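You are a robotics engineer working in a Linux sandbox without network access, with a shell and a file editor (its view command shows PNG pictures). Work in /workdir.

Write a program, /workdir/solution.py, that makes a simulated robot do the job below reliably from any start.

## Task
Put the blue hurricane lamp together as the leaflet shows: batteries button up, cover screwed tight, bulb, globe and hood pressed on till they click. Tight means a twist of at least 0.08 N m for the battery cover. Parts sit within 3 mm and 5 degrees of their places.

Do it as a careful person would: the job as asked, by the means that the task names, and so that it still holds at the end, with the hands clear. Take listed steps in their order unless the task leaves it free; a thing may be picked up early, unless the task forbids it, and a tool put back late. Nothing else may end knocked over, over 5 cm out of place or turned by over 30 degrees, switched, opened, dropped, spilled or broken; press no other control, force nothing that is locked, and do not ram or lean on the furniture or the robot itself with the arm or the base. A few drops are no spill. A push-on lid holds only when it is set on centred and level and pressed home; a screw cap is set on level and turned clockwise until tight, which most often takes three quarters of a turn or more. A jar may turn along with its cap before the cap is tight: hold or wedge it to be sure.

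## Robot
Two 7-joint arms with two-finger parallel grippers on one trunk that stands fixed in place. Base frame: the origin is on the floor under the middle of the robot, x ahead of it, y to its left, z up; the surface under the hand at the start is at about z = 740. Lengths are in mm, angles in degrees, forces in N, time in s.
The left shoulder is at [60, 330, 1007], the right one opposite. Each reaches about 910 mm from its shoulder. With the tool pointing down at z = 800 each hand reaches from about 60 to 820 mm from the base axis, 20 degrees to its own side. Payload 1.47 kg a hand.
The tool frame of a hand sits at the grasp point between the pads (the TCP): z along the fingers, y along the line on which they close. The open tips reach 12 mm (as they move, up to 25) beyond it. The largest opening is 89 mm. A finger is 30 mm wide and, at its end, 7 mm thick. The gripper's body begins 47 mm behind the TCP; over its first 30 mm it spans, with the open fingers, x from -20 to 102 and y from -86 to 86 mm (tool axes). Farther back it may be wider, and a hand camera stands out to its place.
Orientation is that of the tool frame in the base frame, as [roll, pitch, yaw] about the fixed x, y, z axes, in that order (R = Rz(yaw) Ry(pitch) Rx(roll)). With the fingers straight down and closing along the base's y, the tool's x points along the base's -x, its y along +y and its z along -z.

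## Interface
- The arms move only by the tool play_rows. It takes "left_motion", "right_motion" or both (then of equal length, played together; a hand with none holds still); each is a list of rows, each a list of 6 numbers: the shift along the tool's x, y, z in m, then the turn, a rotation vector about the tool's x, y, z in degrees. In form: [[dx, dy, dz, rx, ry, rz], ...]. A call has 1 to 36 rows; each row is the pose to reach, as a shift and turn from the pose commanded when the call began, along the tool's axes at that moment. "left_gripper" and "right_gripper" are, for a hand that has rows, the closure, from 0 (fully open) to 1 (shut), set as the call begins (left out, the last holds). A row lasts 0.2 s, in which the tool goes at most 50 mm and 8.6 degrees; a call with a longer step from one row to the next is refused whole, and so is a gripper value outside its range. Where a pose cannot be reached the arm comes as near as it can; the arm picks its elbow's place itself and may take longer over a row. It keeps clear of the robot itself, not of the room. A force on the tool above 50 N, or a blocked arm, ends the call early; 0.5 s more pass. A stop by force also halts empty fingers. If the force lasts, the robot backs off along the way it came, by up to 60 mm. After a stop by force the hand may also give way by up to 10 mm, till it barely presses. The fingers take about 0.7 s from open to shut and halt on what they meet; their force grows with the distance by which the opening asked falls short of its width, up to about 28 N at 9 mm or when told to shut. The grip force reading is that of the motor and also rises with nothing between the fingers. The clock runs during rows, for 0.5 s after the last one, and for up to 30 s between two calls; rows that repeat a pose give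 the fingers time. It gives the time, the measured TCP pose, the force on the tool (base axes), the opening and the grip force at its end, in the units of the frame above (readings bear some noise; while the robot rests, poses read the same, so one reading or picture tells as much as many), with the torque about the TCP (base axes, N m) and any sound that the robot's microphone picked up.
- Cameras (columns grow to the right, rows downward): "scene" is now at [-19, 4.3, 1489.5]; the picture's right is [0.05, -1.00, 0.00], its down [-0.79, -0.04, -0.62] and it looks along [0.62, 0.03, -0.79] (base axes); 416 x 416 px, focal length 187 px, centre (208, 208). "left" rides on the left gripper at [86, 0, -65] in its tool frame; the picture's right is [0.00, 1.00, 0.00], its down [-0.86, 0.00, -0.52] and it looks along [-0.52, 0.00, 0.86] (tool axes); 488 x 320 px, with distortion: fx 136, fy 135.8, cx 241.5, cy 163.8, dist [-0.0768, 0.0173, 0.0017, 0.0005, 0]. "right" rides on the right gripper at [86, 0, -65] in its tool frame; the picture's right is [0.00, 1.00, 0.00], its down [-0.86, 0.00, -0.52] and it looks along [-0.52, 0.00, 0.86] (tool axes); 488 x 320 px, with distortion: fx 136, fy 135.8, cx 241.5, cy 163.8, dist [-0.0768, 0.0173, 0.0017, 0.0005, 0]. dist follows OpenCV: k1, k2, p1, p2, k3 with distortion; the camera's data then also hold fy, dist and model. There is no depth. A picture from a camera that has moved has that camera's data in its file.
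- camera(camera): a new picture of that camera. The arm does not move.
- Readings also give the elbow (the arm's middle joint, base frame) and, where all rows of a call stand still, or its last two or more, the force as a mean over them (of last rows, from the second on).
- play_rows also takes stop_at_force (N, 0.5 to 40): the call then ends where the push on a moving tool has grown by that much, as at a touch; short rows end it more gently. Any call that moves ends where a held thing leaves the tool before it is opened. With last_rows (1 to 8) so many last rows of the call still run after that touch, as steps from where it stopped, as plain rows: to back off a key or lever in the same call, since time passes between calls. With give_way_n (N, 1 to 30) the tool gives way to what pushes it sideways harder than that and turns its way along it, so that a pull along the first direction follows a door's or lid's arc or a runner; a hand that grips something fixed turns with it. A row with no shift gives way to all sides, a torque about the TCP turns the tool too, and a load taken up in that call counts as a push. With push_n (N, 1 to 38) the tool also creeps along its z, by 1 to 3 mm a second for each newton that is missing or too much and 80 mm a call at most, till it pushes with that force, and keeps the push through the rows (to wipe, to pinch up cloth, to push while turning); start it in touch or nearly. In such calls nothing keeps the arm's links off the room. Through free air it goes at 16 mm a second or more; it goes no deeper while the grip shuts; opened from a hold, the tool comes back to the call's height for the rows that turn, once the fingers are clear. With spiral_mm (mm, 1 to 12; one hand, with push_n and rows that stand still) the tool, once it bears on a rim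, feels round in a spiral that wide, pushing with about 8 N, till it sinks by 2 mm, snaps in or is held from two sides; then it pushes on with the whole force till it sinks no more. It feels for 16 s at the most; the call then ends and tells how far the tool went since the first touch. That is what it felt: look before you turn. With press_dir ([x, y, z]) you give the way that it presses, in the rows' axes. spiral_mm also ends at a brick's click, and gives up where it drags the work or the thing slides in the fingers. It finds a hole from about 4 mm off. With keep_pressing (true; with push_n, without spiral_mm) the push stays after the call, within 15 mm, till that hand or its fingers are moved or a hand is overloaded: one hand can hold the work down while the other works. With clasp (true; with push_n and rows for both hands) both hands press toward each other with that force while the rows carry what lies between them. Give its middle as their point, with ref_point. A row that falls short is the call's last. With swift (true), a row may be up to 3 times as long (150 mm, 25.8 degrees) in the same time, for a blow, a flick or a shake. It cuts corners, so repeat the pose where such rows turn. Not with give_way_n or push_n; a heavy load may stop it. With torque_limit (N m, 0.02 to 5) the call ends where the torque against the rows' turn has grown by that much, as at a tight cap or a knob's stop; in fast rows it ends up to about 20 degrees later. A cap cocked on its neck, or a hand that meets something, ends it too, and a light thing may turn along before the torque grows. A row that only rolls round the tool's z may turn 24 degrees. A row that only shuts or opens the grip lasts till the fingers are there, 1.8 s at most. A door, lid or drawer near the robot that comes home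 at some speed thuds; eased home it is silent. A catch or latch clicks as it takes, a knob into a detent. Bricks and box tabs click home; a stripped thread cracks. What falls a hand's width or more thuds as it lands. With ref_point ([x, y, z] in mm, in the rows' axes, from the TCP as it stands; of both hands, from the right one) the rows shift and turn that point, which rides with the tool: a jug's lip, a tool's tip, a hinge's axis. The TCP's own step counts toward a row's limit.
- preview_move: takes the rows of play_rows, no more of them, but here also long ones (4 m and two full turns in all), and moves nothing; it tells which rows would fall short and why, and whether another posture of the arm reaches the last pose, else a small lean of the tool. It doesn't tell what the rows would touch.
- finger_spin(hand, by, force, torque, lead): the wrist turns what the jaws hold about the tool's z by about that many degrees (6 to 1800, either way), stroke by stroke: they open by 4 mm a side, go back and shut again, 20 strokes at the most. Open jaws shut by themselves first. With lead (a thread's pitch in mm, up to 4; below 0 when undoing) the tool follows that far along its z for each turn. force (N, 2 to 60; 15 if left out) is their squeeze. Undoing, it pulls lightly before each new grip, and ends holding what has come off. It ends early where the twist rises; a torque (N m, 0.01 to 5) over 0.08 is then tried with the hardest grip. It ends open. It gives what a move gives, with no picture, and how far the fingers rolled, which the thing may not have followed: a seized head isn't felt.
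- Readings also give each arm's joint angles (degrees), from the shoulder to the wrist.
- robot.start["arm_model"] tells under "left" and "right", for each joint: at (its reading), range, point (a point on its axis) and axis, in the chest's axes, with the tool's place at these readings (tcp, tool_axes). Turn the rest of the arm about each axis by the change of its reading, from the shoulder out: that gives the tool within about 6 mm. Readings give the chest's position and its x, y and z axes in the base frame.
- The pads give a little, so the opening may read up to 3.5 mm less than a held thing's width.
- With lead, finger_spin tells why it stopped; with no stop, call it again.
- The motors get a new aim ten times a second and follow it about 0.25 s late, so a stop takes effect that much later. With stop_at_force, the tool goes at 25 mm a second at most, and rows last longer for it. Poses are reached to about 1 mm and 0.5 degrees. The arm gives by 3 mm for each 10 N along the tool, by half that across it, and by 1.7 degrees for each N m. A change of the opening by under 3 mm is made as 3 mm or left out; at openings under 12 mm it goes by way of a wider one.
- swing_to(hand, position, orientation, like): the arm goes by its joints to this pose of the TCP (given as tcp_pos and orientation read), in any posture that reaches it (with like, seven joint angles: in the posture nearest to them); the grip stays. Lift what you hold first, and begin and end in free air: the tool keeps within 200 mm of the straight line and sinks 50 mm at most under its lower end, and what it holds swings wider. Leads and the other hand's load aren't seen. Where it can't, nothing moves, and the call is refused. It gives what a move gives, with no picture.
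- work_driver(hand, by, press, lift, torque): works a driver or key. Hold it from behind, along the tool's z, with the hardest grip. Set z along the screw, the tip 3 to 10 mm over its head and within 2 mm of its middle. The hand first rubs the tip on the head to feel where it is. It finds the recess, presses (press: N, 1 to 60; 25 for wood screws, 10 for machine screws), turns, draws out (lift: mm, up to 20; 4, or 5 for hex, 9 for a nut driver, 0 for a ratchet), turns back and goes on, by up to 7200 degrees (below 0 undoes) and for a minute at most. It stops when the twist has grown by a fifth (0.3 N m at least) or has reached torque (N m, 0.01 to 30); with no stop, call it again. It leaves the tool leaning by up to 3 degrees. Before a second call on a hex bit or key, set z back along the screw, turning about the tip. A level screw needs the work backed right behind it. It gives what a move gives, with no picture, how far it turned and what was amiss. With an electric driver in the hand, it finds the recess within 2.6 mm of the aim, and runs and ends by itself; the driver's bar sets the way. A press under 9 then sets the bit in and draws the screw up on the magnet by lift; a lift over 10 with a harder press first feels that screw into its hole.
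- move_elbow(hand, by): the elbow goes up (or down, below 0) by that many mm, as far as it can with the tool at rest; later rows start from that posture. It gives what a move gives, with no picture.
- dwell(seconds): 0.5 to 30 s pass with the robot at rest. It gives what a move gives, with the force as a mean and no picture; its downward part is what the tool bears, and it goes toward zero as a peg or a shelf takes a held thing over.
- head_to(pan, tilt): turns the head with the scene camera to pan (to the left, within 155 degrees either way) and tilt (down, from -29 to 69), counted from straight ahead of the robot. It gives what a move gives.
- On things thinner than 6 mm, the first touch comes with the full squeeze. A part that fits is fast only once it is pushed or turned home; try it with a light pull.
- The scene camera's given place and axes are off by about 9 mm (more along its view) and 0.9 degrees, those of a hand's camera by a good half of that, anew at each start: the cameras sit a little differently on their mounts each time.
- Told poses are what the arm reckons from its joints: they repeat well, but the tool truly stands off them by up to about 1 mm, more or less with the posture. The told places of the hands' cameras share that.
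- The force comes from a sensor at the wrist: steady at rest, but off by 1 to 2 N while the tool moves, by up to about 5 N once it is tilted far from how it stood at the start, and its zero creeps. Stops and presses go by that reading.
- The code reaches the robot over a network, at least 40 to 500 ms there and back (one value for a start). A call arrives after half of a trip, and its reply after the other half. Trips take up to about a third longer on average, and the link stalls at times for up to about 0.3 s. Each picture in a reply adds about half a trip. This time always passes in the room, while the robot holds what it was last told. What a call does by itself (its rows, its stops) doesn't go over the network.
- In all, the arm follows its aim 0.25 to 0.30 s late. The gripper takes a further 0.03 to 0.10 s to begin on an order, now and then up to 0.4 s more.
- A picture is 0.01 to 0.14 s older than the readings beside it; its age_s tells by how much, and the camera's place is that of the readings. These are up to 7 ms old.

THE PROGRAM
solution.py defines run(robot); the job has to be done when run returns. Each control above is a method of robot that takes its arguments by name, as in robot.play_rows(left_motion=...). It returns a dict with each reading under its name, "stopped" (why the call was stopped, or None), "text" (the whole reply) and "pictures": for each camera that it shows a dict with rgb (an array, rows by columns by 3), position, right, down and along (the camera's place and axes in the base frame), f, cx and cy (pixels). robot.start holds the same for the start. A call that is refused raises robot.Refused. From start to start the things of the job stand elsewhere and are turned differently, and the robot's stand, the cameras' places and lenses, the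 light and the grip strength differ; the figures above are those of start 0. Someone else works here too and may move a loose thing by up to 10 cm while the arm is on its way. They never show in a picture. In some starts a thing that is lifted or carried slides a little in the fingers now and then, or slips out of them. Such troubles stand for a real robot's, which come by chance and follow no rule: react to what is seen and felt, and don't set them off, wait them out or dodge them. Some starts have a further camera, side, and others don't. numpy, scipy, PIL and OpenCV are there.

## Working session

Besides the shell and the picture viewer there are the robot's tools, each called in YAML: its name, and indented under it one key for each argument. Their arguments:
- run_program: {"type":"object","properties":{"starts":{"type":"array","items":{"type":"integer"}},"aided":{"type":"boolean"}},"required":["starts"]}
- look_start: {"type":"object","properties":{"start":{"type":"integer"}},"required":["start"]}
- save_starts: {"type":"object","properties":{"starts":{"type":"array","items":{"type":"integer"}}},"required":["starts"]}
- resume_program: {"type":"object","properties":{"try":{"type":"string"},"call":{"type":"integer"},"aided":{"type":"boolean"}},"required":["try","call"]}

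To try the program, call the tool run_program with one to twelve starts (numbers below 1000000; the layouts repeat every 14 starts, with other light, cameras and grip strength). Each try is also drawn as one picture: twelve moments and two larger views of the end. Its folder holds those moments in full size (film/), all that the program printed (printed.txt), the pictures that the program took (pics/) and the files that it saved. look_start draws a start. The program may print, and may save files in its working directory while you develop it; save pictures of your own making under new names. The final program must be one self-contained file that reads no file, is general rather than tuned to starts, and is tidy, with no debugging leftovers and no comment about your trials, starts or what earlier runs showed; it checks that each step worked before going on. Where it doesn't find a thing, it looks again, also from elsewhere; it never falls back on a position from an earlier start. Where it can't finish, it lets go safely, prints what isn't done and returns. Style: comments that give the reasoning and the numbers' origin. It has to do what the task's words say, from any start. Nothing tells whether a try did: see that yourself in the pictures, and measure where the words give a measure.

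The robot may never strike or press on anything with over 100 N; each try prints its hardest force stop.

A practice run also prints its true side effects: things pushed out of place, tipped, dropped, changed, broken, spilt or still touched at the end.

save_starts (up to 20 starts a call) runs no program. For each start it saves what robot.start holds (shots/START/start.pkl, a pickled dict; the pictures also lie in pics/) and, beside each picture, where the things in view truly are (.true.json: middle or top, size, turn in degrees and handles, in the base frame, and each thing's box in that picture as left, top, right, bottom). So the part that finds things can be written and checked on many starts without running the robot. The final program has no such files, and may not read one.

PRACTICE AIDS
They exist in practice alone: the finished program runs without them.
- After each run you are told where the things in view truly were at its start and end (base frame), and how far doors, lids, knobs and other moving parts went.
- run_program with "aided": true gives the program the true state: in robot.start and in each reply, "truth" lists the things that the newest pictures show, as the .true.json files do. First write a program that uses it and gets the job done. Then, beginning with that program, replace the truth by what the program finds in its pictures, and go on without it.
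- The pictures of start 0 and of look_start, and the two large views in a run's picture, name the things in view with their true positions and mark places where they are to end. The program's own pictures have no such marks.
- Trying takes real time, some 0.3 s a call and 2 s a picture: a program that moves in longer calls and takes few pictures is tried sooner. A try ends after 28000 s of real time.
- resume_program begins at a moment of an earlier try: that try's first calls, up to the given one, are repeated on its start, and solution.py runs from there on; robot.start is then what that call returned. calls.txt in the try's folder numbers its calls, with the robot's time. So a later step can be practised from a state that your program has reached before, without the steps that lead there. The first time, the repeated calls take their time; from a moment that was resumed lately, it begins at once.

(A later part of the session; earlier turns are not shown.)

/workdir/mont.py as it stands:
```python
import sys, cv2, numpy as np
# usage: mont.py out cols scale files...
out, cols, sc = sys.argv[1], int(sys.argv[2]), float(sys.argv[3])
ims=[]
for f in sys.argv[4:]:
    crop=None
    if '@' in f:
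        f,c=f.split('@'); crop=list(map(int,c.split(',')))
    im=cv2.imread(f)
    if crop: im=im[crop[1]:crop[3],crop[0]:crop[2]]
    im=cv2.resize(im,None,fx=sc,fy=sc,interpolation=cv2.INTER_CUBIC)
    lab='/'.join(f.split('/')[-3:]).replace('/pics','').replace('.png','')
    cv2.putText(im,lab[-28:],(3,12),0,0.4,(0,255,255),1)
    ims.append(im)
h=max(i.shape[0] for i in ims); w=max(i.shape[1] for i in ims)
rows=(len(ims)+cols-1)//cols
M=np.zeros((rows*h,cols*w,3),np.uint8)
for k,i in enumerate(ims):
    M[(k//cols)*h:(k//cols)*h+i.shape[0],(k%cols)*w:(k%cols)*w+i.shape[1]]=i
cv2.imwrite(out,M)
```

run_program:
  starts: [14,15]

```text
start 14: the program ran to its end; ended at 69 s after 32 calls; force stops 0; side effects: none; picture: runs/020_start14/film.png
truly, at the start (base frame, mm): lamp base middle [535.0, 66.0, 760.0], turned -145.0 degrees; yellow battery middle [353.0, 275.0, 770.0], turned -63.0 degrees; yellow battery middle [627.0, 339.0, 770.0], turned -43.0 degrees; yellow battery middle [489.0, 260.0, 770.0], turned 31.0 degrees; battery cover middle [468.0, -112.0, 773.0], turned -151.0 degrees; lamp bulb middle [423.0, 132.0, 751.0], turned -55.0 degrees; lamp globe middle [590.0, 216.0, 769.0], turned 7.0 degrees; lamp hood middle [671.0, -108.0, 763.0], turned 119.0 degrees; bulb holder middle [680.0, 40.0, 748.0], turned -90.0 degrees; driftwood stick middle [590.0, 505.0, 747.0], turned 1.0 degrees
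truly, at the end (base frame, mm): lamp base middle [535.0, 66.0, 760.0], turned -145.0 degrees; yellow battery middle [353.0, 275.0, 770.0], turned -63.0 degrees; yellow battery middle [627.0, 339.0, 770.0], turned -43.0 degrees; yellow battery middle [489.0, 260.0, 770.0], turned 31.0 degrees; battery cover middle [468.0, -112.0, 773.0], turned -151.0 degrees; lamp bulb middle [423.0, 132.0, 751.0], turned -55.0 degrees; lamp globe middle [590.0, 216.0, 769.0], turned 7.0 degrees; lamp hood middle [671.0, -108.0, 763.0], turned 119.0 degrees; driftwood stick middle [590.0, 505.0, 747.0], turned 1.0 degrees; driftwood stick middle [600.0, 565.0, 747.0], turned -2.0 degrees; driftwood stick middle [620.0, 625.0, 747.0], turned -2.0 degrees
40] 
   pic left call 8
#9 18.5 tw 70 left at [ 580.1  380.2 1060.3] d [0.1 0.2 0.3] ang 0.2 F [0.0, 0.3, 0.5] M [-0.04, -0.01, -0.01] w 88.7 g 0.0 j [-3 11 -8 88 11 85 68] 
   pic left call 10
#11 21.3 tw 117 left at [539.4 300.1 930.7] d [-0.6  0.1  0.7] ang 0.1 F [0.1, -0.3, 0.0] M [0.05, 0.01, 0.0] w 88.7 g 0.1 j [  3   0  -5 126  18  48 108] 
   pic left call 12
#13 27.2 tw -10 left at [499.7 179.9 930.2] d [-0.3 -0.1  0.2] ang 0.3 F [0.4, 0.3, 0.6] M [-0.05, 0.06, 0.0] w 88.7 g 0.1 j [ 12   9   8 111  -3  70  -9] 
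   pic left call 14
#15 32.0 tw -118 left at [539.9 200.5 930.1] d [-0.1  0.5  0.1] ang 0.1 F [-0.3, -0.1, 0.0] M [0.02, -0.04, -0.02] w 88.7 g 0.2 j [   8    3   12  123  -18   48 -109] 
   pic left call 16
#17 34.1 move left at [ 540.   199.7 1050.1] d [ 0.  -0.3  0.1] ang 0.1 F [-0.5, -0.6, 0.1] M [0.07, -0.06, -0.01] w 88.7 g 0.1 j [   8   -3   12  109  -14   67 -115] 
#18 36.9 tw -115 left at [ 379.7  479.9 1089.9] d [-0.3 -0.1 -0.1] ang 0.3 F [-0.1, -0.4, 0.4] M [0.07, -0.02, -0.01] w 88.7 g 0.0 j [ -12  -25  -11  120   -4   84 -111] 
#19 40.3 tw 136 right at [ 560.4  -89.8 1060.4] d [0.4 0.2 0.4] ang 0.1 F [-0.1, 0.0, -0.3] M [-0.01, -0.02, 0.0] w 88.7 g 0.1 j [  19    9   10   93   -9   71 -134] 
   pic right call 20
#21 44.6 tw 27 right at [ 480.    39.9 1059.9] d [ 0.  -0.1 -0.1] ang 0.1 F [0.1, 0.1, 0.2] M [-0.03, 0.02, -0.01] w 88.7 g 0.1 j [ 38  27   7  65  -8  98 -25] 
   pic right call 22
#23 50.0 tw -84 right at [ 619.6 -149.9 1059.9] d [-0.4  0.1 -0.1] ang 0.2 F [0.3, 0.1, 0.0] M [-0.02, 0.04, 0.01] w 88.7 g 0.0 j [ 24  25 -14  70  16  88  80] 
   pic right call 24
#25 52.3 tw -113 right at [539.1 -60.3 929.5] d [-0.9 -0.3 -0.5] ang 0.3 F [0.1, 0.1, -0.2] M [-0.02, 0.02, 0.0] w 88.7 g 0.1 j [ 36  13 -12 109  20  53 103] 
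   pic right call 26
#27 58.1 tw 19 right at [500.1  40.2 929.8] d [ 0.1  0.2 -0.2] ang 0.1 F [0.3, 0.0, 0.0] M [0.0, 0.05, -0.02] w 88.7 g 0.1 j [ 37  30   7  80  -7  79 -16] 
   pic right call 28
#29 63.0 tw 134 right at [540.5 -39.9 929.3] d [ 0.5  0.1 -0.7] ang 0.3 F [0.2, 0.4, -0.2] M [-0.06, 0.03, -0.02] w 88.7 g 0.1 j [  17   13   18  112  -20   47 -123] 
   pic right call 30
#31 65.0 move right at [ 539.8  -40.2 1050.1] d [-0.2 -0.2  0.1] ang 0.3 F [0.3, 0.1, -0.3] M [-0.04, 0.03, -0.01] w 88.7 g 0.0 j [  17    8   20   98  -15   65 -129] 
#32 68.6 tw 90 right at [ 379.4 -329.6 1090.1] d [-0.6  0.4  0.1] ang 0.2 F [0.2, 0.2, -0.1] M [-0.03, 0.04, -0.01] w 88.7 g 0.0 j [ -2 -31   2 125   1  86 -91]

start 15: the program ran to its end; ended at 65 s after 32 calls; force stops 0; side effects: none; picture: runs/020_start15/film.png
truly, at the start (base frame, mm): lamp base middle [514.0, 150.0, 760.0], turned 21.0 degrees; yellow battery middle [802.0, 117.0, 770.0], turned -146.0 degrees; yellow battery middle [665.0, 203.0, 770.0], turned -34.0 degrees; yellow battery middle [594.0, 280.0, 770.0], turned 163.0 degrees; battery cover middle [483.0, -11.0, 773.0], turned -134.0 degrees; lamp bulb middle [781.0, -133.0, 751.0], turned -3.0 degrees; lamp globe middle [646.0, 60.0, 769.0], turned -14.0 degrees; lamp hood middle [628.0, -76.0, 763.0], turned -107.0 degrees; driftwood stick middle [640.0, 505.0, 747.0], turned 1.0 degrees; driftwood stick middle [650.0, 565.0, 747.0], turned -2.0 degrees; driftwood stick middle [670.0, 625.0, 747.0], turned -2.0 degrees
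truly, at the end (base frame, mm): lamp base middle [514.0, 150.0, 760.0], turned 21.0 degrees; yellow battery middle [802.0, 117.0, 770.0], turned -146.0 degrees; yellow battery middle [665.0, 203.0, 770.0], turned -34.0 degrees; yellow battery middle [594.0, 280.0, 770.0], turned 163.0 degrees; battery cover middle [483.0, -11.0, 773.0], turned -134.0 degrees; lamp bulb middle [781.0, -133.0, 751.0], turned -3.0 degrees; lamp globe middle [646.0, 60.0, 769.0], turned -14.0 degrees; lamp hood middle [628.0, -76.0, 763.0], turned -107.0 degrees; driftwood stick middle [640.0, 505.0, 747.0], turned 1.0 degrees; driftwood stick middle [650.0, 565.0, 747.0], turned -2.0 degrees
6 -10  90 -40] 
   pic left call 8
#9 20.0 tw 70 left at [ 579.5  380.7 1059.5] d [-0.5  0.7 -0.5] ang 0.2 F [0.2, -0.1, 0.1] M [0.0, 0.03, -0.01] w 88.8 g 0.1 j [-2 12 -9 88 11 85 68] 
   pic left call 10
#11 22.4 tw 117 left at [539.9 300.  929.7] d [-0.1  0.  -0.3] ang 0.2 F [0.0, -0.1, 0.0] M [-0.03, 0.01, 0.0] w 88.8 g 0.1 j [  4   0  -6 126  18  48 108] 
   pic left call 12
#13 27.8 tw -10 left at [500.  179.5 930.2] d [ 0.  -0.5  0.2] ang 0.3 F [0.0, 0.0, 0.3] M [0.02, 0.0, 0.0] w 88.8 g 0.0 j [ 13   9   7 111  -3  70  -9] 
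   pic left call 14
#15 32.2 tw -118 left at [540.3 199.9 930. ] d [ 0.3 -0.1  0. ] ang 0.2 F [0.1, 0.1, -0.4] M [-0.01, 0.0, 0.01] w 88.8 g 0.0 j [   9    3   11  123  -18   48 -109] 
   pic left call 16
#17 33.8 move left at [ 539.7  200.3 1050. ] d [-0.3  0.3  0. ] ang 0.2 F [0.1, 0.2, -0.3] M [-0.02, -0.02, 0.01] w 88.8 g 0.1 j [   9   -3   11  109  -13   67 -115] 
#18 36.4 tw -115 left at [ 379.4  480.5 1089.6] d [-0.6  0.5 -0.4] ang 0.2 F [0.2, 0.0, 0.0] M [0.0, 0.02, 0.0] w 88.8 g 0.1 j [ -11  -25  -11  120   -4   84 -111] 
#19 39.5 tw 136 right at [ 559.6  -89.2 1059.2] d [-0.4  0.8 -0.8] ang 0.3 F [0.2, 0.0, 0.2] M [0.01, 0.04, 0.0] w 88.8 g 0.1 j [  19    9   10   93   -9   71 -134] 
   pic right call 20
#21 43.3 tw 27 right at [ 479.8   40.2 1060.1] d [-0.2  0.2  0.1] ang 0.1 F [0.1, -0.1, 0.0] M [0.02, 0.01, -0.01] w 88.8 g 0.0 j [ 38  27   7  65  -8  98 -25] 
   pic right call 22
#23 48.3 tw -84 right at [ 619.9 -150.2 1060.3] d [-0.1 -0.2  0.3] ang 0.3 F [-0.1, 0.0, -0.1] M [0.0, -0.02, -0.01] w 88.8 g 0.1 j [ 24  25 -14  70  16  88  80] 
   pic right call 24
#25 50.1 tw -113 right at [539.3 -60.1 930.2] d [-0.7 -0.1  0.2] ang 0.2 F [-0.1, -0.2, 0.2] M [0.02, -0.02, -0.01] w 88.8 g 0.1 j [ 36  13 -12 109  20  53 103] 
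   pic right call 26
#27 55.5 tw 19 right at [499.4  40.2 930.2] d [-0.6  0.2  0.2] ang 0.3 F [0.0, -0.3, 0.2] M [0.05, 0.0, -0.01] w 88.8 g 0.0 j [ 37  30   6  81  -7  79 -16] 
   pic right call 28
#29 59.9 tw 134 right at [539.7 -40.1 930.4] d [-0.3 -0.1  0.4] ang 0.3 F [0.2, 0.1, 0.3] M [-0.01, 0.04, 0.0] w 88.8 g 0.1 j [  18   12   18  112  -20   47 -123] 
   pic right call 30
#31 61.5 move right at [ 540.   -40.4 1050.1] d [ 0.  -0.4  0.1] ang 0.2 F [0.2, 0.1, 0.4] M [-0.01, 0.05, -0.01] w 88.8 g 0.0 j [  17    7   19   98  -15   65 -129] 
#32 64.8 tw 90 right at [ 380.1 -329.5 1089.9] d [ 0.1  0.5 -0.1] ang 0.1 F [0.0, 0.4, 0.1] M [-0.05, 0.0, -0.01] w 88.8 g 0.0 j [ -2 -31   2 125   1  86 -91]
```

```bash
cd /workdir && (echo "import builtins; _log=open('log.txt','w'); print=lambda *a: builtins.print(*a,file=_log,flush=True)"; cat dev/base1.py dev/collect.py) > solution.py
```

```text
(no output)
```

run_program:
  starts: [16,17,18,19,20,21,22,23,24,25,26,27]

```text
start 16: the program ran to its end; ended at 77 s after 32 calls; force stops 0; side effects: none; picture: runs/021_start16/film.png
truly, at the start (base frame, mm): lamp base middle [732.0, 268.0, 760.0], turned -138.0 degrees; yellow battery middle [558.0, 273.0, 770.0], turned 153.0 degrees; yellow battery middle [707.0, 416.0, 770.0], turned -104.0 degrees; yellow battery middle [415.0, 274.0, 770.0], turned 11.0 degrees; battery cover middle [629.0, 103.0, 773.0], turned 10.0 degrees; lamp bulb middle [516.0, 201.0, 751.0], turned -100.0 degrees; lamp globe middle [501.0, 86.0, 769.0], turned -48.0 degrees; lamp hood middle [747.0, 4.0, 763.0], turned -174.0 degrees; bulb holder middle [730.0, 140.0, 748.0], turned -90.0 degrees
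truly, at the end (base frame, mm): lamp base middle [732.0, 268.0, 760.0], turned -138.0 degrees; yellow battery middle [558.0, 273.0, 770.0], turned 153.0 degrees; yellow battery middle [707.0, 416.0, 770.0], turned -104.0 degrees; yellow battery middle [415.0, 274.0, 770.0], turned 11.0 degrees; battery cover middle [629.0, 103.0, 773.0], turned 10.0 degrees; lamp bulb middle [516.0, 201.0, 751.0], turned -100.0 degrees; lamp globe middle [501.0, 86.0, 769.0], turned -48.0 degrees; lamp hood middle [747.0, 4.0, 763.0], turned -174.0 degrees; driftwood stick middle [640.0, 605.0, 747.0], turned 1.0 degrees

start 17: the program ran to its end; ended at 75 s after 32 calls; force stops 0; side effects: none; picture: runs/021_start17/film.png
truly, at the start (base frame, mm): lamp base middle [466.0, 452.0, 760.0], turned 160.0 degrees; yellow battery middle [607.0, 278.0, 770.0], turned 71.0 degrees; yellow battery middle [703.0, 52.0, 770.0], turned 14.0 degrees; yellow battery middle [419.0, 251.0, 770.0], turned 47.0 degrees; battery cover middle [524.0, 139.0, 773.0], turned -159.0 degrees; lamp bulb middle [793.0, 33.0, 751.0], turned 40.0 degrees; lamp globe middle [742.0, 250.0, 769.0], turned -21.0 degrees; lamp hood middle [606.0, -32.0, 763.0], turned -60.0 degrees; bulb holder middle [730.0, 140.0, 748.0], turned -90.0 degrees
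truly, at the end (base frame, mm): lamp base middle [466.0, 452.0, 760.0], turned 160.0 degrees; yellow battery middle [607.0, 278.0, 770.0], turned 71.0 degrees; yellow battery middle [703.0, 52.0, 770.0], turned 14.0 degrees; yellow battery middle [419.0, 251.0, 770.0], turned 47.0 degrees; battery cover middle [524.0, 139.0, 773.0], turned -159.0 degrees; lamp bulb middle [793.0, 33.0, 751.0], turned 40.0 degrees; lamp globe middle [742.0, 250.0, 769.0], turned -21.0 degrees; lamp hood middle [606.0, -32.0, 763.0], turned -60.0 degrees; driftwood stick middle [640.0, 605.0, 747.0], turned 1.0 degrees

start 18: the program ran to its end; ended at 61 s after 32 calls; force stops 0; side effects: none; picture: runs/021_start18/film.png
truly, at the start (base frame, mm): lamp base middle [661.0, -174.0, 760.0], turned -18.0 degrees; yellow battery middle [646.0, 158.0, 770.0], turned -115.0 degrees; yellow battery middle [580.0, 134.0, 770.0], turned -79.0 degrees; yellow battery middle [616.0, 241.0, 770.0], turned 77.0 degrees; battery cover middle [435.0, 129.0, 773.0], turned 108.0 degrees; lamp bulb middle [478.0, 283.0, 751.0], turned 80.0 degrees; lamp globe middle [561.0, 335.0, 769.0], turned -82.0 degrees; lamp hood middle [575.0, 24.0, 763.0], turned 137.0 degrees
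truly, at the end (base frame, mm): lamp base middle [661.0, -174.0, 760.0], turned -18.0 degrees; yellow battery middle [646.0, 158.0, 770.0], turned -115.0 degrees; yellow battery middle [580.0, 134.0, 770.0], turned -79.0 degrees; yellow battery middle [616.0, 241.0, 770.0], turned 77.0 degrees; battery cover middle [435.0, 129.0, 773.0], turned 108.0 degrees; lamp bulb middle [478.0, 283.0, 751.0], turned 80.0 degrees; lamp globe middle [561.0, 335.0, 769.0], turned -82.0 degrees; lamp hood middle [575.0, 24.0, 763.0], turned 137.0 degrees; driftwood stick middle [590.0, 505.0, 747.0], turned 1.0 degrees; driftwood stick middle [600.0, 565.0, 747.0], turned -2.0 degrees; driftwood stick middle [620.0, 625.0, 747.0], turned -2.0 degrees

start 19: the program ran to its end; ended at 61 s after 32 calls; force stops 0; side effects: none; picture: runs/021_start19/film.png
truly, at the start (base frame, mm): lamp base middle [560.0, 100.0, 760.0], turned -90.0 degrees; yellow battery middle [632.0, 228.0, 770.0], turned 72.0 degrees; yellow battery middle [515.0, 311.0, 770.0], turned -161.0 degrees; yellow battery middle [574.0, 301.0, 770.0], turned 60.0 degrees; battery cover middle [558.0, -71.0, 773.0], turned -84.0 degrees; lamp bulb middle [462.0, 149.0, 751.0], turned -148.0 degrees; lamp globe middle [661.0, 341.0, 769.0], turned -137.0 degrees; lamp hood middle [354.0, 52.0, 763.0], turned -20.0 degrees; driftwood stick middle [590.0, 505.0, 747.0], turned 1.0 degrees; driftwood stick middle [600.0, 565.0, 747.0], turned -2.0 degrees; leaflet middle [832.0, 203.0, 873.0], turned -88.0 degrees; driftwood stick middle [620.0, 625.0, 747.0], turned -2.0 degrees; bulb holder middle [680.0, 40.0, 748.0], turned -90.0 degrees
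truly, at the end (base frame, mm): lamp base middle [560.0, 100.0, 760.0], turned -90.0 degrees; yellow battery middle [632.0, 228.0, 770.0], turned 72.0 degrees; yellow battery middle [515.0, 311.0, 770.0], turned -161.0 degrees; yellow battery middle [574.0, 301.0, 770.0], turned 60.0 degrees; battery cover middle [558.0, -71.0, 773.0], turned -84.0 degrees; lamp bulb middle [462.0, 149.0, 751.0], turned -148.0 degrees; lamp globe middle [661.0, 341.0, 769.0], turned -137.0 degrees; lamp hood middle [354.0, 52.0, 763.0], turned -20.0 degrees; driftwood stick middle [590.0, 505.0, 747.0], turned 1.0 degrees; driftwood stick middle [600.0, 565.0, 747.0], turned -2.0 degrees; driftwood stick middle [620.0, 625.0, 747.0], turned -2.0 degrees

start 20: the program ran to its end; ended at 58 s after 32 calls; force stops 0; side effects: none; picture: runs/021_start20/film.png
truly, at the start (base frame, mm): lamp base middle [512.0, 67.0, 760.0], turned -127.0 degrees; yellow battery middle [502.0, 263.0, 770.0], turned 163.0 degrees; yellow battery middle [634.0, 71.0, 770.0], turned 42.0 degrees; yellow battery middle [711.0, 259.0, 770.0], turned 58.0 degrees; battery cover middle [572.0, -114.0, 773.0], turned 25.0 degrees; lamp bulb middle [821.0, 338.0, 751.0], turned -9.0 degrees; lamp globe middle [729.0, 134.0, 769.0], turned 40.0 degrees; lamp hood middle [777.0, -90.0, 763.0], turned 11.0 degrees
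truly, at the end (base frame, mm): lamp base middle [512.0, 67.0, 760.0], turned -127.0 degrees; yellow battery middle [502.0, 263.0, 770.0], turned 163.0 degrees; yellow battery middle [634.0, 71.0, 770.0], turned 42.0 degrees; yellow battery middle [711.0, 259.0, 770.0], turned 58.0 degrees; battery cover middle [572.0, -114.0, 773.0], turned 25.0 degrees; lamp bulb middle [821.0, 338.0, 751.0], turned -9.0 degrees; lamp globe middle [729.0, 134.0, 769.0], turned 40.0 degrees; lamp hood middle [777.0, -90.0, 763.0], turned 11.0 degrees

start 21: the program ran to its end; ended at 67 s after 32 calls; force stops 0; side effects: none; picture: runs/021_start21/film.png
truly, at the start (base frame, mm): lamp base middle [392.0, 124.0, 760.0], turned 100.0 degrees; yellow battery middle [667.0, 170.0, 770.0], turned -51.0 degrees; yellow battery middle [596.0, 53.0, 770.0], turned 1.0 degrees; yellow battery middle [390.0, 244.0, 770.0], turned 104.0 degrees; battery cover middle [458.0, -24.0, 773.0], turned -145.0 degrees; lamp bulb middle [715.0, -160.0, 751.0], turned -41.0 degrees; lamp globe middle [662.0, 326.0, 769.0], turned -165.0 degrees; lamp hood middle [622.0, -57.0, 763.0], turned 25.0 degrees; driftwood stick middle [590.0, 505.0, 747.0], turned 1.0 degrees; driftwood stick middle [600.0, 565.0, 747.0], turned -2.0 degrees; bulb holder middle [680.0, 40.0, 748.0], turned -90.0 degrees; driftwood stick middle [620.0, 625.0, 747.0], turned -2.0 degrees
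truly, at the end (base frame, mm): lamp base middle [392.0, 124.0, 760.0], turned 100.0 degrees; yellow battery middle [667.0, 170.0, 770.0], turned -51.0 degrees; yellow battery middle [596.0, 53.0, 770.0], turned 1.0 degrees; yellow battery middle [390.0, 244.0, 770.0], turned 104.0 degrees; battery cover middle [458.0, -24.0, 773.0], turned -145.0 degrees; lamp bulb middle [715.0, -160.0, 751.0], turned -41.0 degrees; lamp globe middle [662.0, 326.0, 769.0], turned -165.0 degrees; lamp hood middle [622.0, -57.0, 763.0], turned 25.0 degrees; driftwood stick middle [590.0, 505.0, 747.0], turned 1.0 degrees; driftwood stick middle [600.0, 565.0, 747.0], turned -2.0 degrees; driftwood stick middle [620.0, 625.0, 747.0], turned -2.0 degrees

start 22: the program ran to its end; ended at 71 s after 32 calls; force stops 0; side effects: none; picture: runs/021_start22/film.png
truly, at the start (base frame, mm): lamp base middle [562.0, 77.0, 760.0], turned -18.0 degrees; yellow battery middle [408.0, 273.0, 770.0], turned 144.0 degrees; yellow battery middle [598.0, 328.0, 770.0], turned 155.0 degrees; yellow battery middle [614.0, 202.0, 770.0], turned 41.0 degrees; battery cover middle [430.0, -75.0, 773.0], turned -37.0 degrees; lamp bulb middle [762.0, -113.0, 751.0], turned -31.0 degrees; lamp globe middle [415.0, 155.0, 769.0], turned 134.0 degrees; lamp hood middle [622.0, -88.0, 763.0], turned 2.0 degrees; driftwood stick middle [590.0, 505.0, 747.0], turned 1.0 degrees; bulb holder middle [680.0, 40.0, 748.0], turned -90.0 degrees; driftwood stick middle [600.0, 565.0, 747.0], turned -2.0 degrees; driftwood stick middle [620.0, 625.0, 747.0], turned -2.0 degrees
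truly, at the end (base frame, mm): lamp base middle [562.0, 77.0, 760.0], turned -18.0 degrees; yellow battery middle [408.0, 273.0, 770.0], turned 144.0 degrees; yellow battery middle [598.0, 328.0, 770.0], turned 155.0 degrees; yellow battery middle [614.0, 202.0, 770.0], turned 41.0 degrees; battery cover middle [430.0, -75.0, 773.0], turned -37.0 degrees; lamp bulb middle [762.0, -113.0, 751.0], turned -31.0 degrees; lamp globe middle [415.0, 155.0, 769.0], turned 134.0 degrees; lamp hood middle [622.0, -88.0, 763.0], turned 2.0 degrees; driftwood stick middle [590.0, 505.0, 747.0], turned 1.0 degrees; driftwood stick middle [600.0, 565.0, 747.0], turned -2.0 degrees; driftwood stick middle [620.0, 625.0, 747.0], turned -2.0 degrees

start 23: the program ran to its end; ended at 80 s after 32 calls; force stops 0; side effects: none; picture: runs/021_start23/film.png
truly, at the start (base frame, mm): lamp base middle [557.0, 128.0, 760.0], turned 35.0 degrees; yellow battery middle [387.0, 139.0, 770.0], turned 5.0 degrees; yellow battery middle [578.0, 260.0, 770.0], turned 104.0 degrees; yellow battery middle [466.0, 317.0, 770.0], turned -146.0 degrees; battery cover middle [409.0, -51.0, 773.0], turned -26.0 degrees; lamp bulb middle [546.0, -48.0, 751.0], turned -9.0 degrees; lamp globe middle [727.0, 249.0, 769.0], turned -27.0 degrees; lamp hood middle [719.0, -89.0, 763.0], turned 179.0 degrees; driftwood stick middle [590.0, 505.0, 747.0], turned 1.0 degrees; driftwood stick middle [600.0, 565.0, 747.0], turned -2.0 degrees; driftwood stick middle [620.0, 625.0, 747.0], turned -2.0 degrees; bulb holder middle [680.0, 40.0, 748.0], turned -90.0 degrees
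truly, at the end (base frame, mm): lamp base middle [557.0, 128.0, 760.0], turned 35.0 degrees; yellow battery middle [387.0, 139.0, 770.0], turned 5.0 degrees; yellow battery middle [578.0, 260.0, 770.0], turned 104.0 degrees; yellow battery middle [466.0, 317.0, 770.0], turned -146.0 degrees; battery cover middle [409.0, -51.0, 773.0], turned -26.0 degrees; lamp bulb middle [546.0, -48.0, 751.0], turned -9.0 degrees; lamp globe middle [727.0, 249.0, 769.0], turned -27.0 degrees; lamp hood middle [719.0, -89.0, 763.0], turned 179.0 degrees; driftwood stick middle [590.0, 505.0, 747.0], turned 1.0 degrees; driftwood stick middle [600.0, 565.0, 747.0], turned -2.0 degrees; driftwood stick middle [620.0, 625.0, 747.0], turned -2.0 degrees

start 24: the program ran to its end; ended at 68 s after 32 calls; force stops 0; side effects: none; picture: runs/021_start24/film.png
truly, at the start (base frame, mm): lamp base middle [580.0, 66.0, 760.0], turned 83.0 degrees; yellow battery middle [453.0, 61.0, 770.0], turned 54.0 degrees; yellow battery middle [473.0, 208.0, 770.0], turned 161.0 degrees; yellow battery middle [557.0, 217.0, 770.0], turned 2.0 degrees; battery cover middle [441.0, -100.0, 773.0], turned -134.0 degrees; lamp bulb middle [689.0, -47.0, 751.0], turned -81.0 degrees; lamp globe middle [676.0, 239.0, 782.0], turned -28.0 degrees; lamp hood middle [637.0, -135.0, 763.0], turned -27.0 degrees; driftwood stick middle [590.0, 505.0, 747.0], turned 1.0 degrees; driftwood stick middle [600.0, 565.0, 747.0], turned -2.0 degrees; driftwood stick middle [620.0, 625.0, 747.0], turned -2.0 degrees; bulb holder middle [680.0, 40.0, 748.0], turned -90.0 degrees
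truly, at the end (base frame, mm): lamp base middle [580.0, 66.0, 760.0], turned 83.0 degrees; yellow battery middle [453.0, 61.0, 770.0], turned 54.0 degrees; yellow battery middle [473.0, 208.0, 770.0], turned 161.0 degrees; yellow battery middle [557.0, 217.0, 770.0], turned 2.0 degrees; battery cover middle [441.0, -100.0, 773.0], turned -134.0 degrees; lamp bulb middle [689.0, -47.0, 751.0], turned -81.0 degrees; lamp globe middle [676.0, 239.0, 782.0], turned -28.0 degrees; lamp hood middle [637.0, -135.0, 763.0], turned -27.0 degrees; driftwood stick middle [590.0, 505.0, 747.0], turned 1.0 degrees; driftwood stick middle [600.0, 565.0, 747.0], turned -2.0 degrees; driftwood stick middle [620.0, 625.0, 747.0], turned -2.0 degrees

start 25: the program ran to its end; ended at 68 s after 32 calls; force stops 0; side effects: none; picture: runs/021_start25/film.png
truly, at the start (base frame, mm): lamp base middle [509.0, 51.0, 760.0], turned -25.0 degrees; yellow battery middle [717.0, 118.0, 770.0], turned 12.0 degrees; yellow battery middle [543.0, 248.0, 770.0], turned 82.0 degrees; yellow battery middle [642.0, 116.0, 770.0], turned -155.0 degrees; battery cover middle [491.0, -123.0, 773.0], turned 51.0 degrees; lamp bulb middle [785.0, 118.0, 751.0], turned -138.0 degrees; lamp globe middle [647.0, 270.0, 769.0], turned 35.0 degrees; lamp hood middle [701.0, -89.0, 763.0], turned 33.0 degrees
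truly, at the end (base frame, mm): lamp base middle [509.0, 51.0, 760.0], turned -25.0 degrees; yellow battery middle [717.0, 118.0, 770.0], turned 12.0 degrees; yellow battery middle [543.0, 248.0, 770.0], turned 82.0 degrees; yellow battery middle [642.0, 116.0, 770.0], turned -155.0 degrees; battery cover middle [491.0, -123.0, 773.0], turned 51.0 degrees; lamp globe middle [647.0, 270.0, 769.0], turned 35.0 degrees; lamp hood middle [701.0, -89.0, 763.0], turned 33.0 degrees; driftwood stick middle [640.0, 505.0, 747.0], turned 1.0 degrees; driftwood stick middle [650.0, 565.0, 747.0], turned -2.0 degrees

start 26: the program ran to its end; ended at 63 s after 32 calls; force stops 0; side effects: none; picture: runs/021_start26/film.png
truly, at the start (base frame, mm): lamp base middle [536.0, 85.0, 760.0], turned 109.0 degrees; yellow battery middle [565.0, 371.0, 770.0], turned 157.0 degrees; yellow battery middle [485.0, 270.0, 770.0], turned -41.0 degrees; yellow battery middle [583.0, 240.0, 770.0], turned -102.0 degrees; battery cover middle [565.0, -103.0, 773.0], turned 64.0 degrees; lamp bulb middle [742.0, 36.0, 751.0], turned -49.0 degrees; lamp globe middle [703.0, 250.0, 769.0], turned -33.0 degrees; lamp hood middle [707.0, -86.0, 763.0], turned 49.0 degrees; driftwood stick middle [600.0, 565.0, 747.0], turned -2.0 degrees; driftwood stick middle [620.0, 625.0, 747.0], turned -2.0 degrees; driftwood stick middle [590.0, 505.0, 747.0], turned 1.0 degrees; bulb holder middle [680.0, 40.0, 748.0], turned -90.0 degrees
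truly, at the end (base frame, mm): lamp base middle [536.0, 85.0, 760.0], turned 109.0 degrees; yellow battery middle [565.0, 371.0, 770.0], turned 157.0 degrees; yellow battery middle [485.0, 270.0, 770.0], turned -41.0 degrees; yellow battery middle [583.0, 240.0, 770.0], turned -102.0 degrees; battery cover middle [565.0, -103.0, 773.0], turned 64.0 degrees; lamp bulb middle [742.0, 36.0, 751.0], turned -49.0 degrees; lamp globe middle [703.0, 250.0, 769.0], turned -33.0 degrees; lamp hood middle [707.0, -86.0, 763.0], turned 49.0 degrees; driftwood stick middle [590.0, 505.0, 747.0], turned 1.0 degrees; driftwood stick middle [600.0, 565.0, 747.0], turned -2.0 degrees; driftwood stick middle [620.0, 625.0, 747.0], turned -2.0 degrees

start 27: the program ran to its end; ended at 74 s after 32 calls; force stops 0; side effects: none; picture: runs/021_start27/film.png
truly, at the start (base frame, mm): lamp base middle [556.0, 117.0, 760.0], turned 12.0 degrees; yellow battery middle [397.0, 104.0, 770.0], turned 157.0 degrees; yellow battery middle [751.0, 33.0, 770.0], turned -25.0 degrees; yellow battery middle [559.0, 233.0, 770.0], turned -14.0 degrees; battery cover middle [468.0, -105.0, 773.0], turned 106.0 degrees; lamp bulb middle [671.0, 220.0, 751.0], turned -85.0 degrees; lamp globe middle [707.0, 304.0, 769.0], turned -128.0 degrees; lamp hood middle [668.0, -124.0, 763.0], turned -47.0 degrees; driftwood stick middle [590.0, 505.0, 747.0], turned 1.0 degrees; bulb holder middle [680.0, 40.0, 748.0], turned -90.0 degrees; driftwood stick middle [600.0, 565.0, 747.0], turned -2.0 degrees
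truly, at the end (base frame, mm): lamp base middle [556.0, 117.0, 760.0], turned 12.0 degrees; yellow battery middle [397.0, 104.0, 770.0], turned 157.0 degrees; yellow battery middle [751.0, 33.0, 770.0], turned -25.0 degrees; yellow battery middle [559.0, 233.0, 770.0], turned -14.0 degrees; battery cover middle [468.0, -105.0, 773.0], turned 106.0 degrees; lamp bulb middle [671.0, 220.0, 751.0], turned -85.0 degrees; lamp globe middle [707.0, 304.0, 769.0], turned -128.0 degrees; lamp hood middle [668.0, -124.0, 763.0], turned -47.0 degrees; driftwood stick middle [590.0, 505.0, 747.0], turned 1.0 degrees; driftwood stick middle [600.0, 565.0, 747.0], turned -2.0 degrees; driftwood stick middle [620.0, 625.0, 747.0], turned -2.0 degrees
```

```bash
cd /workdir && grep -l -E "REFUSED|out of reach|stopped" runs/021_start*/log.txt; grep -h -E "REFUSED|out of reach|stopped" runs/021_start*/log.txt | cut -c1-200; ls runs/021_start20 runs/021_start20/pics | head -40 | tr '\n' ' '; cd runs/021_start20/pics; python3 ../../../mont.py ../../../view/a.png 3 1 $(ls *.png | grep -v -E "^00[012]" | head -12)
```

```text
runs/021_start20: calls.txt film film.png log.txt pics printed.txt solution.py  runs/021_start20/pics: 000_left.json 000_left.png 000_right.json 000_right.png 000_scene.json 000_scene.png 000_side.json 000_side.png 001_left.json 001_left.png 002_right.json 002_right.png 007_left.json 007_left.png 009_left.json 009_left.png 012_left.json 012_left.png 014_left.json 014_left.png 017_left.json 017_left.png 019_left.json 019_left.png 025_right.json 025_right.png 027_right.json 027_right.png 030_right.json 030_right.png 
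```

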